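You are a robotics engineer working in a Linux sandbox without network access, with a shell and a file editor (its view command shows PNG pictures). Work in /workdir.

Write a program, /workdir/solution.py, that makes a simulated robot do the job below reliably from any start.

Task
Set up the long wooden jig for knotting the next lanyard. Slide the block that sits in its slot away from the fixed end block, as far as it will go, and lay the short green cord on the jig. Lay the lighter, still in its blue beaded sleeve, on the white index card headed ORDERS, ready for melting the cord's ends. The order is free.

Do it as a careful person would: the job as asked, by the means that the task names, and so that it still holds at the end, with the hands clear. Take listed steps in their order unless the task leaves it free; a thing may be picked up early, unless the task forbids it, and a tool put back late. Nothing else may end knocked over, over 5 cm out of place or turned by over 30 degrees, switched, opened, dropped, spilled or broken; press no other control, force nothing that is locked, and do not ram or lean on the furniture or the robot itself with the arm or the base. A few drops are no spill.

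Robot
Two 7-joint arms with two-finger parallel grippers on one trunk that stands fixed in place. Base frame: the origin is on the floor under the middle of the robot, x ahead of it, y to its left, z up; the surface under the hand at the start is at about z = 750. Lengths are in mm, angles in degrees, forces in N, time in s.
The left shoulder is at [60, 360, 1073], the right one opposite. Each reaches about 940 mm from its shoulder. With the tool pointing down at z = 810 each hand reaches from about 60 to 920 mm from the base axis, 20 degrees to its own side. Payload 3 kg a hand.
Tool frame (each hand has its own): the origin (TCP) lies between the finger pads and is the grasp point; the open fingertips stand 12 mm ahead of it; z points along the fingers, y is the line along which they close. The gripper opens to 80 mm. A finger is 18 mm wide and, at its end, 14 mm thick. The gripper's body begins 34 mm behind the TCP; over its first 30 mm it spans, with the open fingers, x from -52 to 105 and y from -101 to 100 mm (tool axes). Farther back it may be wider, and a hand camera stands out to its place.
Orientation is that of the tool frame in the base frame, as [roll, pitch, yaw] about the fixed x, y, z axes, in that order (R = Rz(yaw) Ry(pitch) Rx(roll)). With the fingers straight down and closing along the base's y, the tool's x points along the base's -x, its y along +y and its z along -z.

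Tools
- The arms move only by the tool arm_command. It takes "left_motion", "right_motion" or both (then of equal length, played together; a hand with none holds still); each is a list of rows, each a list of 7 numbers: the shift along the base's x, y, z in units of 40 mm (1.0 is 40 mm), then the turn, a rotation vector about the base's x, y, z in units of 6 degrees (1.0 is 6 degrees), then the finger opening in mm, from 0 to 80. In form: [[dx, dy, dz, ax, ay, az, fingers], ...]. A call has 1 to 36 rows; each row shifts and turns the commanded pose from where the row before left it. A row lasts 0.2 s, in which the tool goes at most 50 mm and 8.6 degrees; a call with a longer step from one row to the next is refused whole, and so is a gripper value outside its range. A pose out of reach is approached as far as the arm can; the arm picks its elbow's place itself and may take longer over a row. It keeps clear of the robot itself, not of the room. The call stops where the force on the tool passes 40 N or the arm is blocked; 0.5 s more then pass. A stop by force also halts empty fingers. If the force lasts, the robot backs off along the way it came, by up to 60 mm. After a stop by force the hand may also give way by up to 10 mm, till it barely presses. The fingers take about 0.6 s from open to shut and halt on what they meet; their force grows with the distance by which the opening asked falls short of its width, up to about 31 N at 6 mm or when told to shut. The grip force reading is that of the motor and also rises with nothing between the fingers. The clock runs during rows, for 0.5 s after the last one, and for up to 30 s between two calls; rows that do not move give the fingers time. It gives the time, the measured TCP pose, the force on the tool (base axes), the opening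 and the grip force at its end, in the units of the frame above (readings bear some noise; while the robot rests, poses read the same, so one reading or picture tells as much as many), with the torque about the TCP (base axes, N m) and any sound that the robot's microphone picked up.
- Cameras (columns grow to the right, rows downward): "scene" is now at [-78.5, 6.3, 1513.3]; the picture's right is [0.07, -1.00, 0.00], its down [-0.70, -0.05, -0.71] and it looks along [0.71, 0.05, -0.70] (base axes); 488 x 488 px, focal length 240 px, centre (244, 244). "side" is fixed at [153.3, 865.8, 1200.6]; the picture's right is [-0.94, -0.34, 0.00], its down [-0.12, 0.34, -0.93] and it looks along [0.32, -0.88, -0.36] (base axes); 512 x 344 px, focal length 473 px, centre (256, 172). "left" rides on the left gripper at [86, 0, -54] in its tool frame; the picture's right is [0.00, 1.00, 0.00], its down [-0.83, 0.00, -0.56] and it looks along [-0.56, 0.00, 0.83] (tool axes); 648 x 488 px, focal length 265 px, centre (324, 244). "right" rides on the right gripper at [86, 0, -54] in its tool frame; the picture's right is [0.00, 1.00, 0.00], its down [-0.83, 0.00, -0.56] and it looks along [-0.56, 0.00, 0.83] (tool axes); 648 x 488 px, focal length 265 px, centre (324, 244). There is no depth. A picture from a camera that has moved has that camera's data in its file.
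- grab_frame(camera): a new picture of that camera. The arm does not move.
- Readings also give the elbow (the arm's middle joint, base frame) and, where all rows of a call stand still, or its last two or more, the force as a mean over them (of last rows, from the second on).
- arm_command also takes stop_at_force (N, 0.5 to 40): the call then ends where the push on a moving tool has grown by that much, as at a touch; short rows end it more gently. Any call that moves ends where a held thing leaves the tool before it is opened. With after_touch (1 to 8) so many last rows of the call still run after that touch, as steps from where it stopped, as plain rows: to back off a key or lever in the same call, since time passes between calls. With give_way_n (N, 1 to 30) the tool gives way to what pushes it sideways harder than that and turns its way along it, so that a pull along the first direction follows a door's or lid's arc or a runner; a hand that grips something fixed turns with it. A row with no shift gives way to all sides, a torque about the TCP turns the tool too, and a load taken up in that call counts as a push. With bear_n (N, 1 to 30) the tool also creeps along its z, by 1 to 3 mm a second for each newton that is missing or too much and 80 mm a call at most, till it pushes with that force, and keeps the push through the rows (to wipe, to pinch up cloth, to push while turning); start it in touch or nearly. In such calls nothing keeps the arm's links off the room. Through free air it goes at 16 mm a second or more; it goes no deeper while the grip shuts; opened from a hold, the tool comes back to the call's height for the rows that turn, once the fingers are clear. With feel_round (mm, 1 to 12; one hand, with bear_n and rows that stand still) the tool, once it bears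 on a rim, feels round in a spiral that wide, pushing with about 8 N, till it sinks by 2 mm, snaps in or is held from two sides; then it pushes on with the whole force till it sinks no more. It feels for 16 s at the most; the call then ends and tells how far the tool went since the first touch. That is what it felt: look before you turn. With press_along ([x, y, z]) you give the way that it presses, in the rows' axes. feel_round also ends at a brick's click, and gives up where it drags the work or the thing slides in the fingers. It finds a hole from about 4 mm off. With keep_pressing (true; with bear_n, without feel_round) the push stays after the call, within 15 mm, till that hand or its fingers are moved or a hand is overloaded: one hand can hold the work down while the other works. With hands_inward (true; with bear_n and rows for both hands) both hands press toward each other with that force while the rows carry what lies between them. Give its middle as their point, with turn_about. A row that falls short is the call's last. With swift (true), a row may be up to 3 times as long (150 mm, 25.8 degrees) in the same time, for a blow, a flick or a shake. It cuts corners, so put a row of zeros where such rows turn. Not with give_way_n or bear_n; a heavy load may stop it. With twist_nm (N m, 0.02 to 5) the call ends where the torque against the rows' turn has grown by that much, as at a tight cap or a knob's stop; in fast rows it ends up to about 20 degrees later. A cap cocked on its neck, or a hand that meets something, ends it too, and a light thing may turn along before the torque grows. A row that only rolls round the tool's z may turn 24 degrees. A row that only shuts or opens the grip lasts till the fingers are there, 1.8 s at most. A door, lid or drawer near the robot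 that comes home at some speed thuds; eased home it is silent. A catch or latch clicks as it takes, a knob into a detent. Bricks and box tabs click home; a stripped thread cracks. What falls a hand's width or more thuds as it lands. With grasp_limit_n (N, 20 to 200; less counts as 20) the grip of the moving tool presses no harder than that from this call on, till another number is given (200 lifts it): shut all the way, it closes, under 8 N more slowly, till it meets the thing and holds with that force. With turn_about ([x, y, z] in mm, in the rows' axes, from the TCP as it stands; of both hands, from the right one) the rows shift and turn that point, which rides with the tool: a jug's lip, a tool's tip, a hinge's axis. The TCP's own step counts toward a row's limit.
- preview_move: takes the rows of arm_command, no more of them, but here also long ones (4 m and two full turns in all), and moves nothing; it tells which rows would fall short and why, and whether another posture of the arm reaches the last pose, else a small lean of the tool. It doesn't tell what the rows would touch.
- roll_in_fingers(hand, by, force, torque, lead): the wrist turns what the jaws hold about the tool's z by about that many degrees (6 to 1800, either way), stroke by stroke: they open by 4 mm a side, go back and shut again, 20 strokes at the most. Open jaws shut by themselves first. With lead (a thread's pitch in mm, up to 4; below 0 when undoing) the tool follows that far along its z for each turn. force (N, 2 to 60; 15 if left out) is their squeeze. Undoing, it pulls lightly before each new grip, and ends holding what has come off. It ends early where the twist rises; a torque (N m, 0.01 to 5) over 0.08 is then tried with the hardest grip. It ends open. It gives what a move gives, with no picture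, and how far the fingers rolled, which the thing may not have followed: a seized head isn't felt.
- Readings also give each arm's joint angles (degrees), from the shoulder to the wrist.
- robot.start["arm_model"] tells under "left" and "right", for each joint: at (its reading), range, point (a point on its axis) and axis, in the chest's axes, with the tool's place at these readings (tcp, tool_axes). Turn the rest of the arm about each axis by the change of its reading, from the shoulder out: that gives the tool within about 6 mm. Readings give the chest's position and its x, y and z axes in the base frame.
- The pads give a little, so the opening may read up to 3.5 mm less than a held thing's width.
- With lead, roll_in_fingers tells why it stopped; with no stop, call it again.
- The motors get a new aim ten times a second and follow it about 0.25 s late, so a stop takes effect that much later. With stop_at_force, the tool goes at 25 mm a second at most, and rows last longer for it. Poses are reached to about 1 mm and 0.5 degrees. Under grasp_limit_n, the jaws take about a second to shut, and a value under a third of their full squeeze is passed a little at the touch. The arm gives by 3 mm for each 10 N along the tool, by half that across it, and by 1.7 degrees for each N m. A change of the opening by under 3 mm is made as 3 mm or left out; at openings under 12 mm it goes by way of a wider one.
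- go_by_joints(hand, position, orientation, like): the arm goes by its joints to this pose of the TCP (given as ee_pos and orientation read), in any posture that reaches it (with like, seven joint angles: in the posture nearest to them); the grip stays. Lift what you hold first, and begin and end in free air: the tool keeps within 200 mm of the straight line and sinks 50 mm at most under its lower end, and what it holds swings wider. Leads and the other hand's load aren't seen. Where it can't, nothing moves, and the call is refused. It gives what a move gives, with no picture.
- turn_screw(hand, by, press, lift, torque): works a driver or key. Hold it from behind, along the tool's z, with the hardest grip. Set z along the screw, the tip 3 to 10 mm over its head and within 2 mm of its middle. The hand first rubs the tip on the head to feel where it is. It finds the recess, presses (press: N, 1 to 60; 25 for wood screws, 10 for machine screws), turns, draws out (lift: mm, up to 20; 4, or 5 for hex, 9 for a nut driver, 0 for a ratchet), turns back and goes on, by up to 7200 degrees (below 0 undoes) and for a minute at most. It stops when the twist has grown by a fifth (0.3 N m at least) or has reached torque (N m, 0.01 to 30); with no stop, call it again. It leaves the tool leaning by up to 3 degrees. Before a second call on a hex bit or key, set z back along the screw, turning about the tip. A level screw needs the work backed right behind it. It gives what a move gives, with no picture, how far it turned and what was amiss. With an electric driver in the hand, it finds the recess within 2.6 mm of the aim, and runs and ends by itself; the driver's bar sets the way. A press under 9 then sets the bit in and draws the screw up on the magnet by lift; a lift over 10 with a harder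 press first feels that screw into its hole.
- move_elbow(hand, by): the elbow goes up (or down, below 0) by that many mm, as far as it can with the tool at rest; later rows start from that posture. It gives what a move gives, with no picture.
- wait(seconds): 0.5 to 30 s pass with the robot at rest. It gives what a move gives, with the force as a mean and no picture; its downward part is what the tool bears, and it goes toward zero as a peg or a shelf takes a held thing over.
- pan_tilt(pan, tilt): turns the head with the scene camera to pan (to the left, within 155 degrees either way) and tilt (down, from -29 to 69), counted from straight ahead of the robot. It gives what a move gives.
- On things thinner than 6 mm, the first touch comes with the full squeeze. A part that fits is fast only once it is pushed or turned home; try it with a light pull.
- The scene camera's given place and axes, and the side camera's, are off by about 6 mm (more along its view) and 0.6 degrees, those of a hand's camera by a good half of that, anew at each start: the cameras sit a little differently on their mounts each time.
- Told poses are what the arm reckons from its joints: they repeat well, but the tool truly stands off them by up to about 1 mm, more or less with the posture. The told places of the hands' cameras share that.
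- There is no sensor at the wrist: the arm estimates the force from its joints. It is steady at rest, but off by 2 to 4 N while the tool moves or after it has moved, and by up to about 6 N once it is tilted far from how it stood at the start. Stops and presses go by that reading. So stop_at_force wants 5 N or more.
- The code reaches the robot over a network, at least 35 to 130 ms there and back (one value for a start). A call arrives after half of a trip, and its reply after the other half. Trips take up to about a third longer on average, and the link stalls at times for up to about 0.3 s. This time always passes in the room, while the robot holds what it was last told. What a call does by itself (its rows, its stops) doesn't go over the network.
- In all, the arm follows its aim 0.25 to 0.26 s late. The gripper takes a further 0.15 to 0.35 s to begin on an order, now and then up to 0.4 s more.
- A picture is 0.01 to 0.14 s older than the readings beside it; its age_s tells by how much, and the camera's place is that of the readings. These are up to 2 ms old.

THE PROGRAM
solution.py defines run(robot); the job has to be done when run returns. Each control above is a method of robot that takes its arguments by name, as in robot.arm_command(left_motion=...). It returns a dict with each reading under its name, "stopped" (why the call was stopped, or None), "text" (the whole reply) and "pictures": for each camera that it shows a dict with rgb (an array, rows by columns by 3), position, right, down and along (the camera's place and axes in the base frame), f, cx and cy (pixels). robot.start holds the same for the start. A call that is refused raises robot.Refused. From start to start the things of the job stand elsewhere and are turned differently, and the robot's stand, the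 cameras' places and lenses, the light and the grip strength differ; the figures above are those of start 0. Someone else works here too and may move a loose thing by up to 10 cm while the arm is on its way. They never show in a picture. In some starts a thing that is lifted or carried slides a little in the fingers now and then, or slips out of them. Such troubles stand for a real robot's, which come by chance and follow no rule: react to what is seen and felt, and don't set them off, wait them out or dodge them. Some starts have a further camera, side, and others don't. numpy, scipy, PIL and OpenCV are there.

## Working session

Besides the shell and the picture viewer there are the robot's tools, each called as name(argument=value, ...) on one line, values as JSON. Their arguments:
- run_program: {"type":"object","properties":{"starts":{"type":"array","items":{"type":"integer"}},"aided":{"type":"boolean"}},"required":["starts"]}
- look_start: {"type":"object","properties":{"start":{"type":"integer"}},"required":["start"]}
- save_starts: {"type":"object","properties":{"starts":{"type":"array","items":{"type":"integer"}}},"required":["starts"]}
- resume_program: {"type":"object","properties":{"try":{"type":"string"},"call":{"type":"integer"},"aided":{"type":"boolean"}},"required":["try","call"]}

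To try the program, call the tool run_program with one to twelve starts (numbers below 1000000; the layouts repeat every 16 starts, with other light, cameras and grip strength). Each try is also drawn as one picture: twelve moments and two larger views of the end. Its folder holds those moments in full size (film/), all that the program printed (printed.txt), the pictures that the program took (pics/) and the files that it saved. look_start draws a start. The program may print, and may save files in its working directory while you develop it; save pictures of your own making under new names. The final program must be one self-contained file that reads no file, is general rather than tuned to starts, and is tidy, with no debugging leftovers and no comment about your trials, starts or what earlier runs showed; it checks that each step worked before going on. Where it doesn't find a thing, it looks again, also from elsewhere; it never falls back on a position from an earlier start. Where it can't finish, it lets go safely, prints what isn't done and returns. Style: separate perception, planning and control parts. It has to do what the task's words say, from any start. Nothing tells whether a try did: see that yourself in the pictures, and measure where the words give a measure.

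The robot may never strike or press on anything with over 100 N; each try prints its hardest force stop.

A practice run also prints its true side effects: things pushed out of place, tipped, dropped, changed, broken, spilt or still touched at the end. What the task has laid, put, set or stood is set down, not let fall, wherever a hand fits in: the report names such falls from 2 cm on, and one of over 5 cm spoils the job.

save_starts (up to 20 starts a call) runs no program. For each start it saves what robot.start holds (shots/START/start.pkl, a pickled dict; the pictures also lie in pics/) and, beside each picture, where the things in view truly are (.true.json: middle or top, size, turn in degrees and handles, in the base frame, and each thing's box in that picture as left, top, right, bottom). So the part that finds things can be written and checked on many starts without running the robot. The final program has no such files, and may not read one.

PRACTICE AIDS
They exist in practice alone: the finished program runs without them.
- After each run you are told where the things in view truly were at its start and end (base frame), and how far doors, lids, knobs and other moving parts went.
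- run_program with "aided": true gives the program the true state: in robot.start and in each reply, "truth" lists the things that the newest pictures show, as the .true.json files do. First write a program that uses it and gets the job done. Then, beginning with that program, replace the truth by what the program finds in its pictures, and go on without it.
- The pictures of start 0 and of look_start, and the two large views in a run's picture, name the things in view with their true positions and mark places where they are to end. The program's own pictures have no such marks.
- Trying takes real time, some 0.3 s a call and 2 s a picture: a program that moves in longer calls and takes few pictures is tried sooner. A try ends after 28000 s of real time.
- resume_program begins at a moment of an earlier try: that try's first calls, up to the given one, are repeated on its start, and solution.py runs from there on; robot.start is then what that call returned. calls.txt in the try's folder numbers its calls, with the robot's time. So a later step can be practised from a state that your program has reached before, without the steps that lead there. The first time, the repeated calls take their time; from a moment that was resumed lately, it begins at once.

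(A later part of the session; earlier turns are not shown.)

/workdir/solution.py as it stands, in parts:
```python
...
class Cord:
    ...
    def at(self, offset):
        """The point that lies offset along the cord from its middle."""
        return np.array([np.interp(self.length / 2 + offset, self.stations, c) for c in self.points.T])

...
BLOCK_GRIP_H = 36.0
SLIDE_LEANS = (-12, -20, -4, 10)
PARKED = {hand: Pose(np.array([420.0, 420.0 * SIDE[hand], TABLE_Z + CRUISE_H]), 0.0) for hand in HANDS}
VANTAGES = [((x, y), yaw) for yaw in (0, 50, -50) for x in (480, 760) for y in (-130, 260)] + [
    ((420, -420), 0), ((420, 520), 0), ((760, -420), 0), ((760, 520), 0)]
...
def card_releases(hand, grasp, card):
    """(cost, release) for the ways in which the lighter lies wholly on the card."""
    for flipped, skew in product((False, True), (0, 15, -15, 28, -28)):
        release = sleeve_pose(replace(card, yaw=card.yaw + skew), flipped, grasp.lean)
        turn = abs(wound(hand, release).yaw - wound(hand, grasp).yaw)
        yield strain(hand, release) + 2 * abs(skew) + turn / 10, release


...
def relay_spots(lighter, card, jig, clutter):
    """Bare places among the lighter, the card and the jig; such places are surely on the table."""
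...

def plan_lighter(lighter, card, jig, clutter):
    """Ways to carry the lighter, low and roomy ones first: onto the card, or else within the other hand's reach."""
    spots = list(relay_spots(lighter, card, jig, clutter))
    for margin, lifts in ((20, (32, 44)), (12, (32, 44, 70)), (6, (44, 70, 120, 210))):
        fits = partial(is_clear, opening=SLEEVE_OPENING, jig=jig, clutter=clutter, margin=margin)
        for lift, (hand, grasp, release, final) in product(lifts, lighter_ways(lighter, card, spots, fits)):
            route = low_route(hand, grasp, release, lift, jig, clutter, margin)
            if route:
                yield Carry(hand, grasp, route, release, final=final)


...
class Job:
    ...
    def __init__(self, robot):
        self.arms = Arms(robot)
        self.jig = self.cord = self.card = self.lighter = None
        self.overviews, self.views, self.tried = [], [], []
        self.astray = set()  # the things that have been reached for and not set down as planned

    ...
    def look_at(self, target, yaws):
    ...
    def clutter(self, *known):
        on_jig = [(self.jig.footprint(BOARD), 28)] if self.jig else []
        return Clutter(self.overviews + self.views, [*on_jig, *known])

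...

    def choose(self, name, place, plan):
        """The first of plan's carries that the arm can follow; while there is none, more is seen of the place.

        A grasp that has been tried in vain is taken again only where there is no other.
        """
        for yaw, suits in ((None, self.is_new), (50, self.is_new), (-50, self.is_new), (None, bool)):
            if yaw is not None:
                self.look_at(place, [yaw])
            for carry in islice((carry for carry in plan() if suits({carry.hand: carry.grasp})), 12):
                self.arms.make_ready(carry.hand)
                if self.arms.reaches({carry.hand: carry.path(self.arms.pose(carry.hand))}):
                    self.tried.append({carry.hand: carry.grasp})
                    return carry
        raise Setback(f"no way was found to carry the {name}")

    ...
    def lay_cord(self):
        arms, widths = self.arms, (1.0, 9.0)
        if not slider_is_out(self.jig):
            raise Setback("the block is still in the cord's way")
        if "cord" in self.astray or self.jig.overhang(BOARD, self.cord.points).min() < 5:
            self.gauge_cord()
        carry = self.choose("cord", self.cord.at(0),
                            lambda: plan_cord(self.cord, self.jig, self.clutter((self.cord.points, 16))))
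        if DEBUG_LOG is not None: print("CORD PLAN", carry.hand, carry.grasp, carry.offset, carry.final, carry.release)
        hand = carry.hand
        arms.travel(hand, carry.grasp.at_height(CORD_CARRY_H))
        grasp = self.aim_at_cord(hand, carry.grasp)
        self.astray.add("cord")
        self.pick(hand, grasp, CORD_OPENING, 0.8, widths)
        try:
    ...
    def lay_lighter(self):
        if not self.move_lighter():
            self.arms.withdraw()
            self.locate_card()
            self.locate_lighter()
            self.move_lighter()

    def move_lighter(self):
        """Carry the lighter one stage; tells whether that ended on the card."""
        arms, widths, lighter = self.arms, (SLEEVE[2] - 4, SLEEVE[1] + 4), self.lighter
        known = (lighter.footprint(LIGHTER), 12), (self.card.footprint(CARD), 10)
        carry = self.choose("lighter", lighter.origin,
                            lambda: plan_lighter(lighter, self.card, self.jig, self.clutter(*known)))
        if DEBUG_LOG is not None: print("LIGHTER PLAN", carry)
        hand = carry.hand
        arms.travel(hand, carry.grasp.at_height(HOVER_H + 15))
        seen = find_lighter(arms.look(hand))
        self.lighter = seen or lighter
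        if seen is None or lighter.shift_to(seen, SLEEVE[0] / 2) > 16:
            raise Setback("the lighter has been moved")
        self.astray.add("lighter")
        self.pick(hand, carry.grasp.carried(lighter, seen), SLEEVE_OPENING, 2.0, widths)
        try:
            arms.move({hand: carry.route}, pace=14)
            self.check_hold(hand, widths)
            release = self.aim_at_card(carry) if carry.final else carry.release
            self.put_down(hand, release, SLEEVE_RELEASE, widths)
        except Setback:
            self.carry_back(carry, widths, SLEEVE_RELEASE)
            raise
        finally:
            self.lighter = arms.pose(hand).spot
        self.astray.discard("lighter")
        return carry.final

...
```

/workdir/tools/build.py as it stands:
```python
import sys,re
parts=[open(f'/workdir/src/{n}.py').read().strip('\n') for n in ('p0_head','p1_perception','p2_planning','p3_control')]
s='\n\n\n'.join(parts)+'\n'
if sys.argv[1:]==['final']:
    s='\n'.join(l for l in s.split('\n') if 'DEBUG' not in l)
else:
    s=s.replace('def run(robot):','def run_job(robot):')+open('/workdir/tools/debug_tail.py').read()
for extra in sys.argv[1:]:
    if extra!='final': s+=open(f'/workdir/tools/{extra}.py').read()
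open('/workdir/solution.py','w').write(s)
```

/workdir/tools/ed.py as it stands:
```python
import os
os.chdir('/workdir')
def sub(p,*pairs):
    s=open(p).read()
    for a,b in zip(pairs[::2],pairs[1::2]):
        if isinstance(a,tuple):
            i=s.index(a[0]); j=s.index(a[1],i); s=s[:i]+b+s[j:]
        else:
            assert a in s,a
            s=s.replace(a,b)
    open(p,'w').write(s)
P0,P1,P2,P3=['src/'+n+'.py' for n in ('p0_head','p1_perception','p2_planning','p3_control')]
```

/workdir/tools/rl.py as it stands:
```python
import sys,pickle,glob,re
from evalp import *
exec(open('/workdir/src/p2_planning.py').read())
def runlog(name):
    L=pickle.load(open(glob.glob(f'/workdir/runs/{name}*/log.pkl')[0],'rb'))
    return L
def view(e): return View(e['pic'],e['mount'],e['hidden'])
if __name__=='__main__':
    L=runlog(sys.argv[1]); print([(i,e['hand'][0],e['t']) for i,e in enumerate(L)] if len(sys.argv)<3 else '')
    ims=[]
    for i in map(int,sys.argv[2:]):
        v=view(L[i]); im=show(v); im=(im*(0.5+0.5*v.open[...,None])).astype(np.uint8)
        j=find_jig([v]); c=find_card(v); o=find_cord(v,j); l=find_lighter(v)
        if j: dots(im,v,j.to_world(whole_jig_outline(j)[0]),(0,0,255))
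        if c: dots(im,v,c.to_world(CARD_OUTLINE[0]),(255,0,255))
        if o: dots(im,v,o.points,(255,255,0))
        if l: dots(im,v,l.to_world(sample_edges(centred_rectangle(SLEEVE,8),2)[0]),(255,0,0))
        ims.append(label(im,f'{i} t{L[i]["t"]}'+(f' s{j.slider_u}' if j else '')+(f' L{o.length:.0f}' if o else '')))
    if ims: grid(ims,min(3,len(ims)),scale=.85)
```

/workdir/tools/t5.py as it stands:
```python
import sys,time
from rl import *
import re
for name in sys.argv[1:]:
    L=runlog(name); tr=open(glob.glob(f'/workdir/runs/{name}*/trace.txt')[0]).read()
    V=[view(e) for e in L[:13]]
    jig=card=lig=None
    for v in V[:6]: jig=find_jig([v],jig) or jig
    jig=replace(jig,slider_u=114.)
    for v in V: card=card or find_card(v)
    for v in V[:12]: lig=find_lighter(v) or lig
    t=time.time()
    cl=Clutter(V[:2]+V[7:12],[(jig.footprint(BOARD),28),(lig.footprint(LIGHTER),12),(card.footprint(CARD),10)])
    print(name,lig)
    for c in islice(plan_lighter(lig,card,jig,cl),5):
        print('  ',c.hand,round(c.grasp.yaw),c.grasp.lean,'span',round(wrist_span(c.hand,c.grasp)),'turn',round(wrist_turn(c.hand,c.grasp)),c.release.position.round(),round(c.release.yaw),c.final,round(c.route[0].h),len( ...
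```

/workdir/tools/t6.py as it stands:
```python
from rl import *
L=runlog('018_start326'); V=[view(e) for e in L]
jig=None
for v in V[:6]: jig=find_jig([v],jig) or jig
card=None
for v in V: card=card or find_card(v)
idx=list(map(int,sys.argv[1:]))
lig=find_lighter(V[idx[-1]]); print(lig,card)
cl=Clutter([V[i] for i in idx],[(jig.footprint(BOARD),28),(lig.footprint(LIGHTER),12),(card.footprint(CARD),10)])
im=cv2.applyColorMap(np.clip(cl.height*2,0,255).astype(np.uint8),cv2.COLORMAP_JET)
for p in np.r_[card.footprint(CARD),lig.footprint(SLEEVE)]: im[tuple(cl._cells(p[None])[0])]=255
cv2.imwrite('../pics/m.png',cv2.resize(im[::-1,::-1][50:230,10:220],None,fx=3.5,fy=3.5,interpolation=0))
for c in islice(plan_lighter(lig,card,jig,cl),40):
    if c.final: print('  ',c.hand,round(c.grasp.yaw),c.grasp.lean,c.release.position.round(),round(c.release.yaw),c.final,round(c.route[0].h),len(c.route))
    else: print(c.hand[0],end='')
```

View /workdir/pics/m.png

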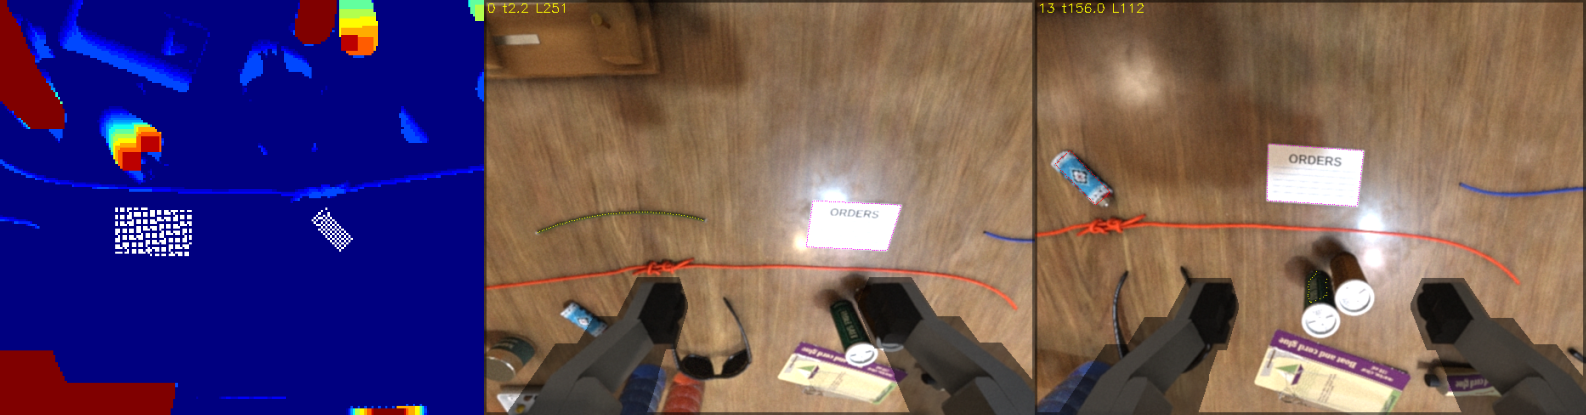

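```bash
cd /workdir/tools && cat > e1.py <<'EOF'
from ed import *
sub(P2,
('''def plan_lighter(lighter, card, jig, clutter):''','''        fits = partial('''),
'''def plan_lighter(lighter, card, jig, clutter, relayed):
    """Ways to carry the lighter, low and roomy ones first: onto the card, or else within the other hand's reach.

    Once the lighter has been relayed, every way onto the card comes before a further relay.
    """
    relays = list(relay_spots(lighter, card, jig, clutter))
    for spots, (margin, lifts) in product([[], relays] if relayed else [relays], LIGHTER_LIFTS.items()):
''',
'''SLIDE_LEANS = (-12, -20, -4, 10)
''','''SLIDE_LEANS = (-12, -20, -4, 10)
LIGHTER_LIFTS = {20: (32, 44), 12: (32, 44, 70), 6: (44, 70, 120, 210)}  # for each margin round the hand
''',
'''(0, 15, -15, 28, -28)):''','''(0, 15, -15, 28, -28, 40, -40)):''')
sub(P3,
'''        self.astray = set()''','''        self.relayed = False
        self.astray = set()''',
'''        if not self.move_lighter():
''','''        if not self.move_lighter():
            self.relayed = True
''',
'''        carry = self.choose("lighter", lighter.origin,
                            lambda: plan_lighter(lighter, self.card, self.jig, self.clutter(*known)))''',
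'''        carry = self.choose("lighter", [lighter.origin, self.card.origin],
                            lambda: plan_lighter(lighter, self.card, self.jig, self.clutter(*known), self.relayed))''',
'''self.choose("cord", self.cord.at(0),''','''self.choose("cord", [self.cord.at(0)],''',
'''    def choose(self, name, place, plan):
        """The first of plan's carries that the arm can follow; while there is none, more is seen of the place.''',
'''    def choose(self, name, places, plan):
        """The first of plan's carries that the arm can follow; while there is none, more is seen of the places.''',
'''            if yaw is not None:
                self.look_at(place, [yaw])
''','''            if yaw is not None:
                for place in places:
                    self.look_at(place, [yaw])
''')
EOF
python3 e1.py; rm e1.py; sed -i 's/plan_lighter(lig,card,jig,cl),40/plan_lighter(lig,card,jig,cl,True),6/' t6.py; time python3 t6.py 0 1 9 10 11 13 14; sed -i 's/plan_lighter(lig,card,jig,cl)/plan_lighter(lig,card,jig,cl,False)/' t5.py; cd ..; python3 tools/build.py final; awk 'length>120{print FILENAME":"FNR": "length}' solution.py
```

```text
Spot(x=np.float64(598.6794805696496), y=np.float64(81.47413536416369), yaw=np.float64(42.0)) Spot(x=np.float64(595.7381666474952), y=np.float64(392.6113662709508), yaw=np.float64(87.03911217090554))
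   left 222 10 [596. 393. 765.] 252 True 47 2
   left 42 10 [596. 393. 765.] 252 True 47 2
   left 222 0 [596. 393. 764.] 239 True 46 2
   left 222 10 [596. 393. 765.] 239 True 47 2
   left 42 0 [596. 393. 764.] 239 True 46 2
   left 42 10 [596. 393. 765.] 239 True 47 2
real	0m4.002s
user	0m4.343s
sys	0m0.217s
```

run_program(starts=[328,329,330,331,332,333,334,335,342])

```text
start 328: the program ran to its end; ended at 192 s after 89 calls; force stops 0; side effects: none; picture: runs/019_start328/film.png
truly, at the start (base frame, mm): index card middle [644.0, 314.0, 751.0], turned 69.0 degrees; sliding block middle [512.0, -156.0, 780.0], slid to 0.0 (shut 0.0, open 102.0); paracord offcut middle [632.0, -1.0, 752.0]; bracelet jig middle [521.0, -168.0, 780.0], turned 95.0 degrees; paracord middle [730.0, 303.0, 753.0]; shaker lid middle [777.0, 385.0, 831.0], turned -52.0 degrees; pepper dial middle [776.0, 386.0, 830.0], turned to 90.0 degrees (shut 0.0, open 90.0); shaker lid middle [806.0, 348.0, 831.0], turned -70.0 degrees; salt dial middle [807.0, 348.0, 830.0], turned to 0.0 degrees (shut 0.0, open 90.0); pepper shaker middle [777.0, 385.0, 791.0], turned -52.0 degrees; salt shaker middle [806.0, 348.0, 791.0], turned -70.0 degrees; paracord middle [753.0, -165.0, 753.0]; left sunglasses arm middle [846.0, 176.0, 773.0], turned to -0.0 degrees (shut 0.0, open 82.0); beaded sleeve middle [825.0, -101.0, 758.0], turned 130.0 degrees; candle lid middle [900.0, -250.0, 791.0], turned -90.0 degrees; right sunglasses arm middle [861.0, 56.0, 773.0], turned to 0.0 degrees (shut 0.0, open 90.0)
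truly, at the end (base frame, mm): lighter middle [649.0, 317.0, 761.0], turned 161.0 degrees; index card middle [644.0, 314.0, 751.0], turned 69.0 degrees; sliding block middle [500.0, -50.0, 780.0], slid to 101.4 (shut 0.0, open 102.0); paracord offcut middle [531.0, -155.0, 768.0]; bracelet jig middle [519.0, -163.0, 780.0], turned 96.0 degrees; spark wheel middle [658.0, 353.0, 761.0], turned to -0.0 degrees (shut 0.0, open 360.0); beaded sleeve middle [647.0, 312.0, 761.0], turned 161.0 degrees; shaker lid middle [777.0, 385.0, 831.0], turned -52.0 degrees; pepper dial middle [776.0, 386.0, 830.0], turned to 90.0 degrees (shut 0.0, open 90.0); black plunger middle [724.0, -522.0, 756.0], slid to -0.0 (shut 0.0, open 4.0); cord lock middle [735.0, -519.0, 756.0], turned -75.0 degrees; paracord middle [730.0, 303.0, 753.0]; pepper shaker middle [777.0, 385.0, 791.0], turned -52.0 degrees; shaker lid middle [806.0, 348.0, 831.0], turned -70.0 degrees; salt dial middle [807.0, 348.0, 830.0], turned to 0.0 degrees (shut 0.0, open 90.0); paracord offcut middle [666.0, 676.0, 752.0]
truly, parts that move: sliding block slides from 0 (shut) to 102 (open) mm: 0 at the start, 0 to 101.4 on the way, 101.4 at the end; pepper dial turns from 0 (shut) to 90 (open) degrees: 90 at the start, 90 to 90 on the way, 90 at the end; salt dial turns from 0 (shut) to 90 (open) degrees: 0 at the start, 0 to 0 on the way, 0 at the end; left sunglasses arm turns from 0 (shut) to 82 (open) degrees: -0 at the start, -0 to -0 on the way, -0 at the end; right sunglasses arm turns from 0 (shut) to 90 (open) degrees: 0 at the start, 0 to 0 on the way, 0 at the end; black plunger slides from 0 (shut) to 4 (open) mm: -0 at the start, -0 to -0 on the way, -0 at the end; gas lever slides from 0 (shut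) to 3 (open) mm: -0 at the start, -0 to -0 on the way, -0 at the end; spark wheel turns from 0 (shut) to 360 (open) degrees: 0 at the start, 0 to 0 on the way, -0 at the end
Done.

start 329: the program ran to its end; ended at 281 s after 121 calls; force stops 0; side effects: none; picture: runs/019_start329/film.png
truly, at the start (base frame, mm): lighter middle [829.0, -47.0, 758.0], turned 130.0 degrees; index card middle [627.0, 362.0, 751.0], turned 6.0 degrees; sliding block middle [505.0, 6.0, 780.0], slid to 0.0 (shut 0.0, open 102.0); paracord offcut middle [632.0, 49.0, 752.0]; bracelet jig middle [500.0, 20.0, 780.0], turned -101.0 degrees; paracord middle [730.0, 353.0, 753.0]; shaker lid middle [777.0, 435.0, 831.0], turned -52.0 degrees; pepper dial middle [776.0, 436.0, 830.0], turned to 90.0 degrees (shut 0.0, open 90.0); shaker lid middle [806.0, 398.0, 831.0], turned -70.0 degrees; salt dial middle [807.0, 398.0, 830.0], turned to 0.0 degrees (shut 0.0, open 90.0); pepper shaker middle [777.0, 435.0, 791.0], turned -52.0 degrees; salt shaker middle [806.0, 398.0, 791.0], turned -70.0 degrees; paracord middle [753.0, -115.0, 753.0]; black plunger middle [724.0, -472.0, 756.0], slid to -0.0 (shut 0.0, open 4.0); cord lock middle [735.0, -469.0, 756.0], turned -75.0 degrees; left sunglasses arm middle [846.0, 226.0, 773.0], turned to -0.0 degrees (shut 0.0, open 82.0)
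truly, at the end (base frame, mm): lighter middle [632.0, 357.0, 761.0], turned 94.0 degrees; index card middle [627.0, 362.0, 751.0], turned 6.0 degrees; sliding block middle [486.0, -99.0, 780.0], slid to 101.3 (shut 0.0, open 102.0); paracord offcut middle [485.0, 6.0, 768.0]; bracelet jig middle [499.0, 14.0, 780.0], turned -101.0 degrees; beaded sleeve middle [626.0, 356.0, 761.0], turned 94.0 degrees; spark wheel middle [668.0, 362.0, 761.0], turned to -0.0 degrees (shut 0.0, open 360.0); black plunger middle [724.0, -472.0, 756.0], slid to -0.0 (shut 0.0, open 4.0); shaker lid middle [777.0, 435.0, 831.0], turned -52.0 degrees; pepper dial middle [776.0, 436.0, 830.0], turned to 90.0 degrees (shut 0.0, open 90.0); cord lock middle [735.0, -469.0, 756.0], turned -75.0 degrees; paracord middle [730.0, 353.0, 753.0]; pepper shaker middle [777.0, 435.0, 791.0], turned -52.0 degrees; shaker lid middle [806.0, 398.0, 831.0], turned -70.0 degrees; salt dial middle [807.0, 398.0, 830.0], turned to 0.0 degrees (shut 0.0, open 90.0); salt shaker middle [806.0, 398.0, 791.0], turned -70.0 degrees
truly, parts that move: sliding block slides from 0 (shut) to 102 (open) mm: 0 at the start, 0 to 101.3 on the way, 101.3 at the end; pepper dial turns from 0 (shut) to 90 (open) degrees: 90 at the start, 90 to 90 on the way, 90 at the end; salt dial turns from 0 (shut) to 90 (open) degrees: 0 at the start, 0 to 0 on the way, 0 at the end; black plunger slides from 0 (shut) to 4 (open) mm: -0 at the start, -0 to -0 on the way, -0 at the end; left sunglasses arm turns from 0 (shut) to 82 (open) degrees: -0 at the start, -0 to -0 on the way, -0 at the end; right sunglasses arm turns from 0 (shut) to 90 (open) degrees: 0 at the start, 0 to 0 on the way, 0 at the end; gas lever slides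 from 0 (shut) to 3 (open) mm: -0 at the start, -0 to -0 on the way, -0 at the end; spark wheel turns from 0 (shut) to 360 (open) degrees: 0 at the start, 0 to 0 on the way, -0 at the end
Setback: the jig is no longer where it was seen
Done.

start 330: the program ran to its end; ended at 221 s after 94 calls; force stops 0; side effects: none; picture: runs/019_start330/film.png
truly, at the start (base frame, mm): index card middle [631.0, 421.0, 751.0], turned 42.0 degrees; sliding block middle [463.0, -73.0, 780.0], slid to 0.0 (shut 0.0, open 102.0); paracord offcut middle [632.0, 49.0, 752.0]; bracelet jig middle [460.0, -59.0, 780.0], turned -110.0 degrees; shaker lid middle [777.0, 435.0, 831.0], turned -52.0 degrees; pepper dial middle [776.0, 436.0, 830.0], turned to 90.0 degrees (shut 0.0, open 90.0); paracord middle [730.0, 353.0, 753.0]; shaker lid middle [806.0, 398.0, 831.0], turned -70.0 degrees; salt dial middle [807.0, 398.0, 830.0], turned to 0.0 degrees (shut 0.0, open 90.0); pepper shaker middle [777.0, 435.0, 791.0], turned -52.0 degrees; salt shaker middle [806.0, 398.0, 791.0], turned -70.0 degrees; paracord middle [753.0, -115.0, 753.0]; left sunglasses arm middle [846.0, 226.0, 773.0], turned to -0.0 degrees (shut 0.0, open 82.0); beaded sleeve middle [825.0, -51.0, 758.0], turned 130.0 degrees; right sunglasses arm middle [861.0, 106.0, 773.0], turned to 0.0 degrees (shut 0.0, open 90.0)
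truly, at the end (base frame, mm): lighter middle [635.0, 427.0, 761.0], turned 132.0 degrees; index card middle [631.0, 421.0, 751.0], turned 43.0 degrees; sliding block middle [425.0, -174.0, 780.0], slid to 101.6 (shut 0.0, open 102.0); paracord offcut middle [441.0, -67.0, 768.0]; bracelet jig middle [457.0, -64.0, 780.0], turned -110.0 degrees; beaded sleeve middle [631.0, 423.0, 761.0], turned 132.0 degrees; black plunger middle [724.0, -472.0, 756.0], slid to -0.0 (shut 0.0, open 4.0); shaker lid middle [777.0, 435.0, 831.0], turned -52.0 degrees; pepper dial middle [776.0, 436.0, 830.0], turned to 90.0 degrees (shut 0.0, open 90.0); cord lock middle [735.0, -469.0, 756.0], turned -75.0 degrees; paracord middle [730.0, 353.0, 753.0]; pepper shaker middle [777.0, 435.0, 791.0], turned -52.0 degrees; shaker lid middle [806.0, 398.0, 831.0], turned -70.0 degrees; salt dial middle [807.0, 398.0, 830.0], turned to 0.0 degrees (shut 0.0, open 90.0); salt shaker middle [806.0, 398.0, 791.0], turned -70.0 degrees
truly, parts that move: sliding block slides from 0 (shut) to 102 (open) mm: 0 at the start, 0 to 101.6 on the way, 101.6 at the end; pepper dial turns from 0 (shut) to 90 (open) degrees: 90 at the start, 90 to 90 on the way, 90 at the end; salt dial turns from 0 (shut) to 90 (open) degrees: 0 at the start, 0 to 0 on the way, 0 at the end; left sunglasses arm turns from 0 (shut) to 82 (open) degrees: -0 at the start, -0 to -0 on the way, -0 at the end; right sunglasses arm turns from 0 (shut) to 90 (open) degrees: 0 at the start, 0 to 0 on the way, 0 at the end; gas lever slides from 0 (shut) to 3 (open) mm: -0 at the start, -0 to -0 on the way, -0 at the end; spark wheel turns from 0 (shut) to 360 (open) degrees: 0 at the start, 0 to 0 on the way, 0 at the end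; black plunger slides from 0 (shut) to 4 (open) mm: -0 at the start, -0 to -0 on the way, -0 at the end
Done.

start 331: the program ran to its end; ended at 216 s after 91 calls; force stops 0; side effects: none; picture: runs/019_start331/film.png
truly, at the start (base frame, mm): index card middle [632.0, 380.0, 751.0], turned -54.0 degrees; sliding block middle [487.0, -24.0, 780.0], slid to 0.0 (shut 0.0, open 102.0); paracord offcut middle [632.0, 99.0, 752.0]; bracelet jig middle [496.0, -36.0, 780.0], turned 93.0 degrees; paracord middle [753.0, -65.0, 753.0]; beaded sleeve middle [825.0, -1.0, 758.0], turned 130.0 degrees; candle lid middle [900.0, -150.0, 791.0], turned -90.0 degrees; black plunger middle [724.0, -421.0, 756.0], slid to -0.0 (shut 0.0, open 4.0); cord lock middle [735.0, -419.0, 756.0], turned -75.0 degrees; candle tin middle [900.0, -150.0, 771.0], turned -90.0 degrees; bead middle [900.0, -255.0, 755.0], turned -90.0 degrees; paracord middle [730.0, 403.0, 753.0]
truly, at the end (base frame, mm): lighter middle [630.0, 371.0, 761.0], turned 36.0 degrees; index card middle [632.0, 380.0, 751.0], turned -54.0 degrees; sliding block middle [481.0, 82.0, 780.0], slid to 101.6 (shut 0.0, open 102.0); paracord offcut middle [506.0, -21.0, 768.0]; bracelet jig middle [495.0, -31.0, 780.0], turned 93.0 degrees; beaded sleeve middle [627.0, 376.0, 761.0], turned 36.0 degrees; black plunger middle [724.0, -421.0, 756.0], slid to -0.0 (shut 0.0, open 4.0); paracord middle [730.0, 403.0, 753.0]; cord lock middle [735.0, -419.0, 756.0], turned -75.0 degrees; shaker lid middle [776.0, 486.0, 831.0], turned -52.0 degrees; pepper dial middle [776.0, 486.0, 830.0], turned to 90.0 degrees (shut 0.0, open 90.0); pepper shaker middle [776.0, 486.0, 791.0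], turned -52.0 degrees; shaker lid middle [806.0, 448.0, 831.0], turned -70.0 degrees; salt dial middle [807.0, 448.0, 830.0], turned to 0.0 degrees (shut 0.0, open 90.0); salt shaker middle [806.0, 448.0, 791.0], turned -70.0 degrees
truly, parts that move: sliding block slides from 0 (shut) to 102 (open) mm: 0 at the start, 0 to 101.6 on the way, 101.6 at the end; black plunger slides from 0 (shut) to 4 (open) mm: -0 at the start, -0 to -0 on the way, -0 at the end; pepper dial turns from 0 (shut) to 90 (open) degrees: 90 at the start, 90 to 90 on the way, 90 at the end; salt dial turns from 0 (shut) to 90 (open) degrees: 0 at the start, 0 to 0 on the way, 0 at the end; left sunglasses arm turns from 0 (shut) to 82 (open) degrees: -0 at the start, -0 to -0 on the way, -0 at the end; right sunglasses arm turns from 0 (shut) to 90 (open) degrees: 0 at the start, 0 to 0 on the way, 0 at the end; gas lever slides from 0 (shut) to 3 (open) mm: -0 at the start, -0 to -0 on the way, -0 at the end; spark wheel turns from 0 (shut) to 360 (open) degrees: 0 at the start, 0 to 0 on the way, -0 at the end
Done.

start 332: the program ran to its end; ended at 215 s after 93 calls; force stops 0; side effects: none; picture: runs/019_start332/film.png
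truly, at the start (base frame, mm): lighter middle [829.0, 3.0, 758.0], turned 130.0 degrees; index card middle [656.0, 322.0, 751.0], turned 84.0 degrees; sliding block middle [484.0, -76.0, 780.0], slid to 0.0 (shut 0.0, open 102.0); paracord offcut middle [632.0, 99.0, 752.0]; bracelet jig middle [492.0, -89.0, 780.0], turned 88.0 degrees; paracord middle [730.0, 403.0, 753.0]; left sunglasses arm middle [846.0, 276.0, 773.0], turned to -0.0 degrees (shut 0.0, open 82.0); shaker lid middle [806.0, 448.0, 831.0], turned -70.0 degrees; shaker lid middle [777.0, 485.0, 831.0], turned -52.0 degrees; pepper dial middle [776.0, 486.0, 830.0], turned to 90.0 degrees (shut 0.0, open 90.0); paracord middle [753.0, -65.0, 753.0]; right sunglasses arm middle [861.0, 156.0, 773.0], turned to 0.0 degrees (shut 0.0, open 90.0); black plunger middle [724.0, -422.0, 756.0], slid to -0.0 (shut 0.0, open 4.0); salt shaker middle [806.0, 448.0, 791.0], turned -70.0 degrees; cord lock middle [735.0, -419.0, 756.0], turned -75.0 degrees; pepper shaker middle [777.0, 485.0, 791.0], turned -52.0 degrees
truly, at the end (base frame, mm): lighter middle [651.0, 328.0, 761.0], turned 175.0 degrees; index card middle [656.0, 322.0, 751.0], turned 84.0 degrees; sliding block middle [487.0, 30.0, 780.0], slid to 101.5 (shut 0.0, open 102.0); paracord offcut middle [505.0, -76.0, 768.0]; bracelet jig middle [492.0, -84.0, 780.0], turned 88.0 degrees; spark wheel middle [651.0, 364.0, 761.0], turned to -0.0 degrees (shut 0.0, open 360.0); beaded sleeve middle [650.0, 322.0, 761.0], turned 175.0 degrees; black plunger middle [724.0, -422.0, 756.0], slid to -0.0 (shut 0.0, open 4.0); paracord middle [730.0, 403.0, 753.0]; cord lock middle [735.0, -419.0, 756.0], turned -75.0 degrees; shaker lid middle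 [777.0, 485.0, 831.0], turned -52.0 degrees; pepper dial middle [776.0, 486.0, 830.0], turned to 90.0 degrees (shut 0.0, open 90.0); pepper shaker middle [777.0, 485.0, 791.0], turned -52.0 degrees; shaker lid middle [806.0, 448.0, 831.0], turned -70.0 degrees; salt dial middle [807.0, 448.0, 830.0], turned to 0.0 degrees (shut 0.0, open 90.0); salt shaker middle [806.0, 448.0, 791.0], turned -70.0 degrees
truly, parts that move: sliding block slides from 0 (shut) to 102 (open) mm: 0 at the start, 0 to 101.5 on the way, 101.5 at the end; left sunglasses arm turns from 0 (shut) to 82 (open) degrees: -0 at the start, -0 to -0 on the way, -0 at the end; pepper dial turns from 0 (shut) to 90 (open) degrees: 90 at the start, 90 to 90 on the way, 90 at the end; right sunglasses arm turns from 0 (shut) to 90 (open) degrees: 0 at the start, 0 to 0 on the way, 0 at the end; black plunger slides from 0 (shut) to 4 (open) mm: -0 at the start, -0 to -0 on the way, -0 at the end; salt dial turns from 0 (shut) to 90 (open) degrees: 0 at the start, 0 to 0 on the way, 0 at the end; gas lever slides from 0 (shut) to 3 (open) mm: -0 at the start, -0 to -0 on the way, -0 at the end; spark wheel turns from 0 (shut) to 360 (open) degrees: 0 at the start, 0 to 0 on the way, -0 at the end
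Done.

start 333: the program ran to its end; ended at 216 s after 93 calls; force stops 0; side effects: none; picture: runs/019_start333/film.png
truly, at the start (base frame, mm): index card middle [573.0, 240.0, 751.0], turned 136.0 degrees; sliding block middle [381.0, -74.0, 780.0], slid to 0.0 (shut 0.0, open 102.0); paracord offcut middle [582.0, -1.0, 752.0]; bracelet jig middle [394.0, -81.0, 780.0], turned 120.0 degrees; shaker lid middle [727.0, 385.0, 831.0], turned -52.0 degrees; pepper dial middle [726.0, 386.0, 830.0], turned to 90.0 degrees (shut 0.0, open 90.0); shaker lid middle [756.0, 348.0, 831.0], turned -70.0 degrees; salt dial middle [757.0, 348.0, 830.0], turned to 0.0 degrees (shut 0.0, open 90.0); paracord middle [680.0, 303.0, 753.0]; pepper shaker middle [727.0, 385.0, 791.0], turned -52.0 degrees; paracord middle [703.0, -165.0, 753.0]; salt shaker middle [756.0, 348.0, 791.0], turned -70.0 degrees; beaded sleeve middle [775.0, -101.0, 758.0], turned 130.0 degrees; left sunglasses arm middle [796.0, 176.0, 773.0], turned to -0.0 degrees (shut 0.0, open 82.0); candle lid middle [850.0, -250.0, 791.0], turned -90.0 degrees; candle tin middle [850.0, -250.0, 771.0], turned -90.0 degrees
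truly, at the end (base frame, mm): lighter middle [575.0, 236.0, 761.0], turned 47.0 degrees; index card middle [573.0, 240.0, 751.0], turned 136.0 degrees; sliding block middle [330.0, 19.0, 780.0], slid to 101.6 (shut 0.0, open 102.0); paracord offcut middle [400.0, -63.0, 768.0]; bracelet jig middle [393.0, -76.0, 780.0], turned 119.0 degrees; beaded sleeve middle [571.0, 240.0, 761.0], turned 47.0 degrees; shaker lid middle [727.0, 385.0, 831.0], turned -52.0 degrees; black plunger middle [674.0, -522.0, 756.0], slid to -0.0 (shut 0.0, open 4.0); cord lock middle [685.0, -519.0, 756.0], turned -75.0 degrees; paracord middle [680.0, 303.0, 753.0]; pepper shaker middle [727.0, 385.0, 791.0], turned -52.0 degrees; shaker lid middle [756.0, 348.0, 831.0], turned -70.0 degrees; salt dial middle [757.0, 348.0, 830.0], turned to 0.0 degrees (shut 0.0, open 90.0); salt shaker middle [756.0, 348.0, 791.0], turned -70.0 degrees; paracord offcut middle [616.0, 676.0, 752.0]; paracord middle [703.0, -165.0, 753.0]
truly, parts that move: sliding block slides from 0 (shut) to 102 (open) mm: 0 at the start, 0 to 101.6 on the way, 101.6 at the end; pepper dial turns from 0 (shut) to 90 (open) degrees: 90 at the start, 90 to 90 on the way, 90 at the end; salt dial turns from 0 (shut) to 90 (open) degrees: 0 at the start, 0 to 0 on the way, 0 at the end; left sunglasses arm turns from 0 (shut) to 82 (open) degrees: -0 at the start, -0 to -0 on the way, -0 at the end; right sunglasses arm turns from 0 (shut) to 90 (open) degrees: 0 at the start, 0 to 0 on the way, 0 at the end; spark wheel turns from 0 (shut) to 360 (open) degrees: 0 at the start, 0 to 0 on the way, 0 at the end; gas lever slides from 0 (shut) to 3 (open) mm: -0 at the start, -0 to -0 on the way, -0 at the end; black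 plunger slides from 0 (shut) to 4 (open) mm: -0 at the start, -0 to -0 on the way, -0 at the end
Done.

start 334: the program ran to its end; ended at 208 s after 89 calls; force stops 0; side effects: none; picture: runs/019_start334/film.png
truly, at the start (base frame, mm): index card middle [633.0, 334.0, 751.0], turned -20.0 degrees; sliding block middle [487.0, 51.0, 780.0], slid to 0.0 (shut 0.0, open 102.0); paracord offcut middle [632.0, 49.0, 752.0]; bracelet jig middle [481.0, 65.0, 780.0], turned -99.0 degrees; shaker lid middle [777.0, 435.0, 831.0], turned -52.0 degrees; pepper dial middle [776.0, 436.0, 830.0], turned to 90.0 degrees (shut 0.0, open 90.0); shaker lid middle [806.0, 398.0, 831.0], turned -70.0 degrees; salt dial middle [807.0, 398.0, 830.0], turned to 0.0 degrees (shut 0.0, open 90.0); paracord middle [730.0, 353.0, 753.0]; paracord middle [753.0, -115.0, 753.0]; pepper shaker middle [777.0, 435.0, 791.0], turned -52.0 degrees; salt shaker middle [806.0, 398.0, 791.0], turned -70.0 degrees; left sunglasses arm middle [846.0, 226.0, 773.0], turned to -0.0 degrees (shut 0.0, open 82.0); beaded sleeve middle [825.0, -51.0, 758.0], turned 130.0 degrees; candle lid middle [900.0, -200.0, 791.0], turned -90.0 degrees; candle tin middle [900.0, -200.0, 771.0], turned -90.0 degrees
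truly, at the end (base frame, mm): lighter middle [636.0, 327.0, 761.0], turned 71.0 degrees; index card middle [633.0, 334.0, 751.0], turned -20.0 degrees; sliding block middle [470.0, -55.0, 780.0], slid to 101.3 (shut 0.0, open 102.0); paracord offcut middle [464.0, 52.0, 768.0]; bracelet jig middle [479.0, 59.0, 780.0], turned -99.0 degrees; beaded sleeve middle [631.0, 329.0, 761.0], turned 71.0 degrees; black plunger middle [724.0, -472.0, 756.0], slid to -0.0 (shut 0.0, open 4.0); shaker lid middle [777.0, 435.0, 831.0], turned -52.0 degrees; pepper dial middle [776.0, 436.0, 830.0], turned to 90.0 degrees (shut 0.0, open 90.0); paracord middle [730.0, 353.0, 753.0]; cord lock middle [735.0, -469.0, 756.0], turned -75.0 degrees; pepper shaker middle [777.0, 435.0, 791.0], turned -52.0 degrees; shaker lid middle [806.0, 398.0, 831.0], turned -70.0 degrees; salt dial middle [807.0, 398.0, 830.0], turned to 0.0 degrees (shut 0.0, open 90.0); salt shaker middle [806.0, 398.0, 791.0], turned -70.0 degrees
truly, parts that move: sliding block slides from 0 (shut) to 102 (open) mm: 0 at the start, 0 to 101.3 on the way, 101.3 at the end; pepper dial turns from 0 (shut) to 90 (open) degrees: 90 at the start, 90 to 90 on the way, 90 at the end; salt dial turns from 0 (shut) to 90 (open) degrees: 0 at the start, 0 to 0 on the way, 0 at the end; left sunglasses arm turns from 0 (shut) to 82 (open) degrees: -0 at the start, -0 to -0 on the way, -0 at the end; right sunglasses arm turns from 0 (shut) to 90 (open) degrees: 0 at the start, 0 to 0 on the way, 0 at the end; spark wheel turns from 0 (shut) to 360 (open) degrees: 0 at the start, 0 to 0 on the way, 0 at the end; gas lever slides from 0 (shut) to 3 (open) mm: -0 at the start, -0 to -0 on the way, -0 at the end; black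 plunger slides from 0 (shut) to 4 (open) mm: -0 at the start, -0 to -0 on the way, -0 at the end
Done.

start 335: the program ran to its end; ended at 230 s after 94 calls; force stops 0; side effects: none; picture: runs/019_start335/film.png
truly, at the start (base frame, mm): lighter middle [829.0, -97.0, 758.0], turned 130.0 degrees; index card middle [656.0, 330.0, 751.0], turned 94.0 degrees; sliding block middle [401.0, 89.0, 780.0], slid to 0.0 (shut 0.0, open 102.0); paracord offcut middle [632.0, -1.0, 752.0]; bracelet jig middle [393.0, 102.0, 780.0], turned -91.0 degrees; shaker lid middle [777.0, 385.0, 831.0], turned -52.0 degrees; pepper dial middle [776.0, 386.0, 830.0], turned to 90.0 degrees (shut 0.0, open 90.0); shaker lid middle [806.0, 348.0, 831.0], turned -70.0 degrees; salt dial middle [807.0, 348.0, 830.0], turned to 0.0 degrees (shut 0.0, open 90.0); paracord middle [730.0, 303.0, 753.0]; pepper shaker middle [777.0, 385.0, 791.0], turned -52.0 degrees; salt shaker middle [806.0, 348.0, 791.0], turned -70.0 degrees; black plunger middle [724.0, -522.0, 756.0], slid to -0.0 (shut 0.0, open 4.0); cord lock middle [735.0, -519.0, 756.0], turned -75.0 degrees
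truly, at the end (base frame, mm): lighter middle [656.0, 337.0, 761.0], turned 170.0 degrees; index card middle [656.0, 330.0, 751.0], turned 94.0 degrees; sliding block middle [398.0, -16.0, 780.0], slid to 101.3 (shut 0.0, open 102.0); paracord offcut middle [378.0, 91.0, 768.0]; bracelet jig middle [392.0, 98.0, 780.0], turned -91.0 degrees; beaded sleeve middle [655.0, 331.0, 761.0], turned 170.0 degrees; shaker lid middle [777.0, 385.0, 831.0], turned -52.0 degrees; pepper dial middle [776.0, 386.0, 830.0], turned to 90.0 degrees (shut 0.0, open 90.0); black plunger middle [724.0, -522.0, 756.0], slid to -0.0 (shut 0.0, open 4.0); cord lock middle [735.0, -519.0, 756.0], turned -75.0 degrees; paracord middle [730.0, 303.0, 753.0]; pepper shaker middle [777.0, 385.0, 791.0], turned -52.0 degrees; shaker lid middle [806.0, 348.0, 831.0], turned -70.0 degrees; salt dial middle [807.0, 348.0, 830.0], turned to 0.0 degrees (shut 0.0, open 90.0); paracord offcut middle [666.0, 676.0, 752.0]; salt shaker middle [806.0, 348.0, 791.0], turned -70.0 degrees
truly, parts that move: sliding block slides from 0 (shut) to 102 (open) mm: 0 at the start, 0 to 101.3 on the way, 101.3 at the end; pepper dial turns from 0 (shut) to 90 (open) degrees: 90 at the start, 90 to 90 on the way, 90 at the end; salt dial turns from 0 (shut) to 90 (open) degrees: 0 at the start, 0 to 0 on the way, 0 at the end; black plunger slides from 0 (shut) to 4 (open) mm: -0 at the start, -0 to -0 on the way, -0 at the end; left sunglasses arm turns from 0 (shut) to 82 (open) degrees: -0 at the start, -0 to -0 on the way, -0 at the end; right sunglasses arm turns from 0 (shut) to 90 (open) degrees: 0 at the start, 0 to 0 on the way, 0 at the end; spark wheel turns from 0 (shut) to 360 (open) degrees: 0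 at the start, 0 to 0 on the way, 0 at the end; gas lever slides from 0 (shut) to 3 (open) mm: -0 at the start, -0 to -0 on the way, -0 at the end
Done.

start 342: the program ran to its end; ended at 216 s after 92 calls; force stops 0; side effects: none; picture: runs/019_start342/film.png
truly, at the start (base frame, mm): index card middle [596.0, 390.0, 751.0], turned 87.0 degrees; sliding block middle [373.0, -38.0, 780.0], slid to 0.0 (shut 0.0, open 102.0); paracord offcut middle [582.0, 49.0, 752.0]; bracelet jig middle [365.0, -26.0, 780.0], turned -88.0 degrees; shaker lid middle [727.0, 435.0, 831.0], turned -52.0 degrees; pepper dial middle [726.0, 436.0, 830.0], turned to 90.0 degrees (shut 0.0, open 90.0); shaker lid middle [756.0, 398.0, 831.0], turned -70.0 degrees; salt dial middle [757.0, 398.0, 830.0], turned to 0.0 degrees (shut 0.0, open 90.0); paracord middle [680.0, 353.0, 753.0]; pepper shaker middle [727.0, 435.0, 791.0], turned -52.0 degrees; paracord middle [703.0, -115.0, 753.0]; salt shaker middle [756.0, 398.0, 791.0], turned -70.0 degrees; candle lid middle [850.0, -200.0, 791.0], turned -90.0 degrees; left sunglasses arm middle [796.0, 226.0, 773.0], turned to -0.0 degrees (shut 0.0, open 82.0); black plunger middle [674.0, -472.0, 756.0], slid to -0.0 (shut 0.0, open 4.0); cord lock middle [685.0, -469.0, 756.0], turned -75.0 degrees
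truly, at the end (base frame, mm): lighter middle [603.0, 394.0, 761.0], turned 161.0 degrees; index card middle [596.0, 390.0, 751.0], turned 87.0 degrees; sliding block middle [377.0, -143.0, 780.0], slid to 101.3 (shut 0.0, open 102.0); paracord offcut middle [351.0, -38.0, 768.0]; bracelet jig middle [365.0, -30.0, 780.0], turned -88.0 degrees; beaded sleeve middle [601.0, 389.0, 761.0], turned 161.0 degrees; spark wheel middle [612.0, 429.0, 761.0], turned to -0.0 degrees (shut 0.0, open 360.0); shaker lid middle [727.0, 435.0, 831.0], turned -52.0 degrees; pepper dial middle [726.0, 436.0, 830.0], turned to 90.0 degrees (shut 0.0, open 90.0); black plunger middle [674.0, -472.0, 756.0], slid to -0.0 (shut 0.0, open 4.0); cord lock middle [685.0, -469.0, 756.0], turned -75.0 degrees; paracord middle [680.0, 353.0, 753.0]; pepper shaker middle [727.0, 435.0, 791.0], turned -52.0 degrees; shaker lid middle [756.0, 398.0, 831.0], turned -70.0 degrees; salt dial middle [757.0, 398.0, 830.0], turned to 0.0 degrees (shut 0.0, open 90.0); salt shaker middle [756.0, 398.0, 791.0], turned -70.0 degrees
truly, parts that move: sliding block slides from 0 (shut) to 102 (open) mm: 0 at the start, 0 to 101.3 on the way, 101.3 at the end; pepper dial turns from 0 (shut) to 90 (open) degrees: 90 at the start, 90 to 90 on the way, 90 at the end; salt dial turns from 0 (shut) to 90 (open) degrees: 0 at the start, 0 to 0 on the way, 0 at the end; left sunglasses arm turns from 0 (shut) to 82 (open) degrees: -0 at the start, -0 to -0 on the way, -0 at the end; black plunger slides from 0 (shut) to 4 (open) mm: -0 at the start, -0 to -0 on the way, -0 at the end; right sunglasses arm turns from 0 (shut) to 90 (open) degrees: 0 at the start, 0 to 0 on the way, 0 at the end; gas lever slides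 from 0 (shut) to 3 (open) mm: -0 at the start, -0 to -0 on the way, -0 at the end; spark wheel turns from 0 (shut) to 360 (open) degrees: 0 at the start, 0 to 0 on the way, -0 at the end
Done.
```

```bash
cd /workdir; grep grab runs/019_start329/calls.txt | awk '{printf "%s:%s ",$1,$2}'; echo; ls runs/019_start329/pics | grep png | tr '\n' ' '; cat runs/019_start329/pics/002_left.json | tr -d ' \n' | cut -c1-400; sed -n 1,23p tools/common.py; sed -n 1,20p tools/evalp.py
```

```text
2:2.7 3:3.2 6:10.8 9:17.5 10:18.1 19:43.1 22:52.6 27:67.2 34:83.3 43:104.8 45:107.2 47:108.9 49:110.8 53:121.0 60:137.0 66:153.7 70:166.2 73:173.8 77:186.4 93:221.5 95:225.2 98:233.8 105:248.9 115:264.2 120:278.0 
000_left.png 000_right.png 000_scene.png 000_side.png 002_left.png 003_right.png 007_right.png 011_left.png 012_right.png 024_right.png 028_right.png 035_left.png 044_left.png 056_left.png 058_left.png 060_left.png 063_left.png 068_right.png 077_right.png 085_right.png 090_left.png 094_right.png 099_right.png 117_left.png 119_left.png 123_left.png 131_left.png 142_left.png 147_left.png {"position":[444.6,261.5,1053.7],"right":[-0.0033,1.0,0.0006],"down":[0.9258,0.0028,0.3779],"along":[0.3779,0.0017,-0.9258],"f":264.9,"cx":324.0,"cy":244.0,"age_s":0.097}
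import json,glob,pickle,numpy as np,cv2
def truth(s):
    T={}
    for f in glob.glob(f'/workdir/shots/{s}/pics/*.true.json'):
        for t in json.load(open(f))['things']: T[t['name']]=t
    return T
def start(s): return pickle.load(open(f'/workdir/shots/{s}/start.pkl','rb'))
def save(name,rgb): cv2.imwrite(name,cv2.cvtColor(np.ascontiguousarray(rgb).astype(np.uint8),cv2.COLOR_RGB2BGR))
def loadpic(png):
    p=json.load(open(png[:-4]+'.json'))
    for k in ('position','right','down','along'): p[k]=np.array(p[k],float)
    p['rgb']=cv2.cvtColor(cv2.imread(png),cv2.COLOR_BGR2RGB)
    return p
def proj(p,X):
    d=np.asarray(X,float)-p['position']
    z=d@p['along']
    return np.stack([p['cx']+p['f']*(d@p['right'])/z,p['cy']+p['f']*(d@p['down'])/z],-1)
def ortho(p,x0,x1,y0,y1,z,res=1.0):
    xs=np.arange(x1,x0,-res); ys=np.arange(y1,y0,-res)
    X,Y=np.meshgrid(xs,ys,indexing='ij')
    P=np.stack([X,Y,np.full_like(X,z,dtype=float)],-1)
    uv=proj(p,P).astype(np.float32)
    return cv2.remap(p['rgb'],uv[...,0]-.5,uv[...,1]-.5,cv2.INTER_CUBIC)
import sys,time,glob,pickle,re
from common import *
from scipy.spatial.transform import Rotation as Rot
exec(open('/workdir/src/p0_head.py').read()+open('/workdir/src/p1_perception.py').read())
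def hulls(st,own):
    return [x for h in HANDS for x in hand_hulls(np.array(st[h+'_ee_pos']),Rot.from_euler('xyz',st[h+'_orientation'],degrees=True).as_matrix(),st[h+'_grip_width'],h==own)]
def layout(s):
    T={}
    for k in range(s%16,52,16):
        for f in glob.glob(f'/workdir/shots/{k}/pics/*.true.json'):
            for t in json.load(open(f))['things']:
                if t['name']=='paracord offcut' and t['centre'][1]>400: continue
                T[t['name']]=t
    if 'beaded sleeve' not in T:
        c=T['paracord offcut']['centre']; T['beaded sleeve']=dict(centre=[c[0]+193,c[1]-100,758],yaw=130)
    return T
def dataset(pat):
    for n,pic,m,st,h,T in pickle.load(open('/workdir/pics/cache.pkl','rb')):
        if re.match(pat,n): yield n,View(pic,m,hulls(st,h)),T
def show(v): return np.ascontiguousarray(np.clip(np.exp(v.colour)*110,0,255).astype(np.uint8))
```

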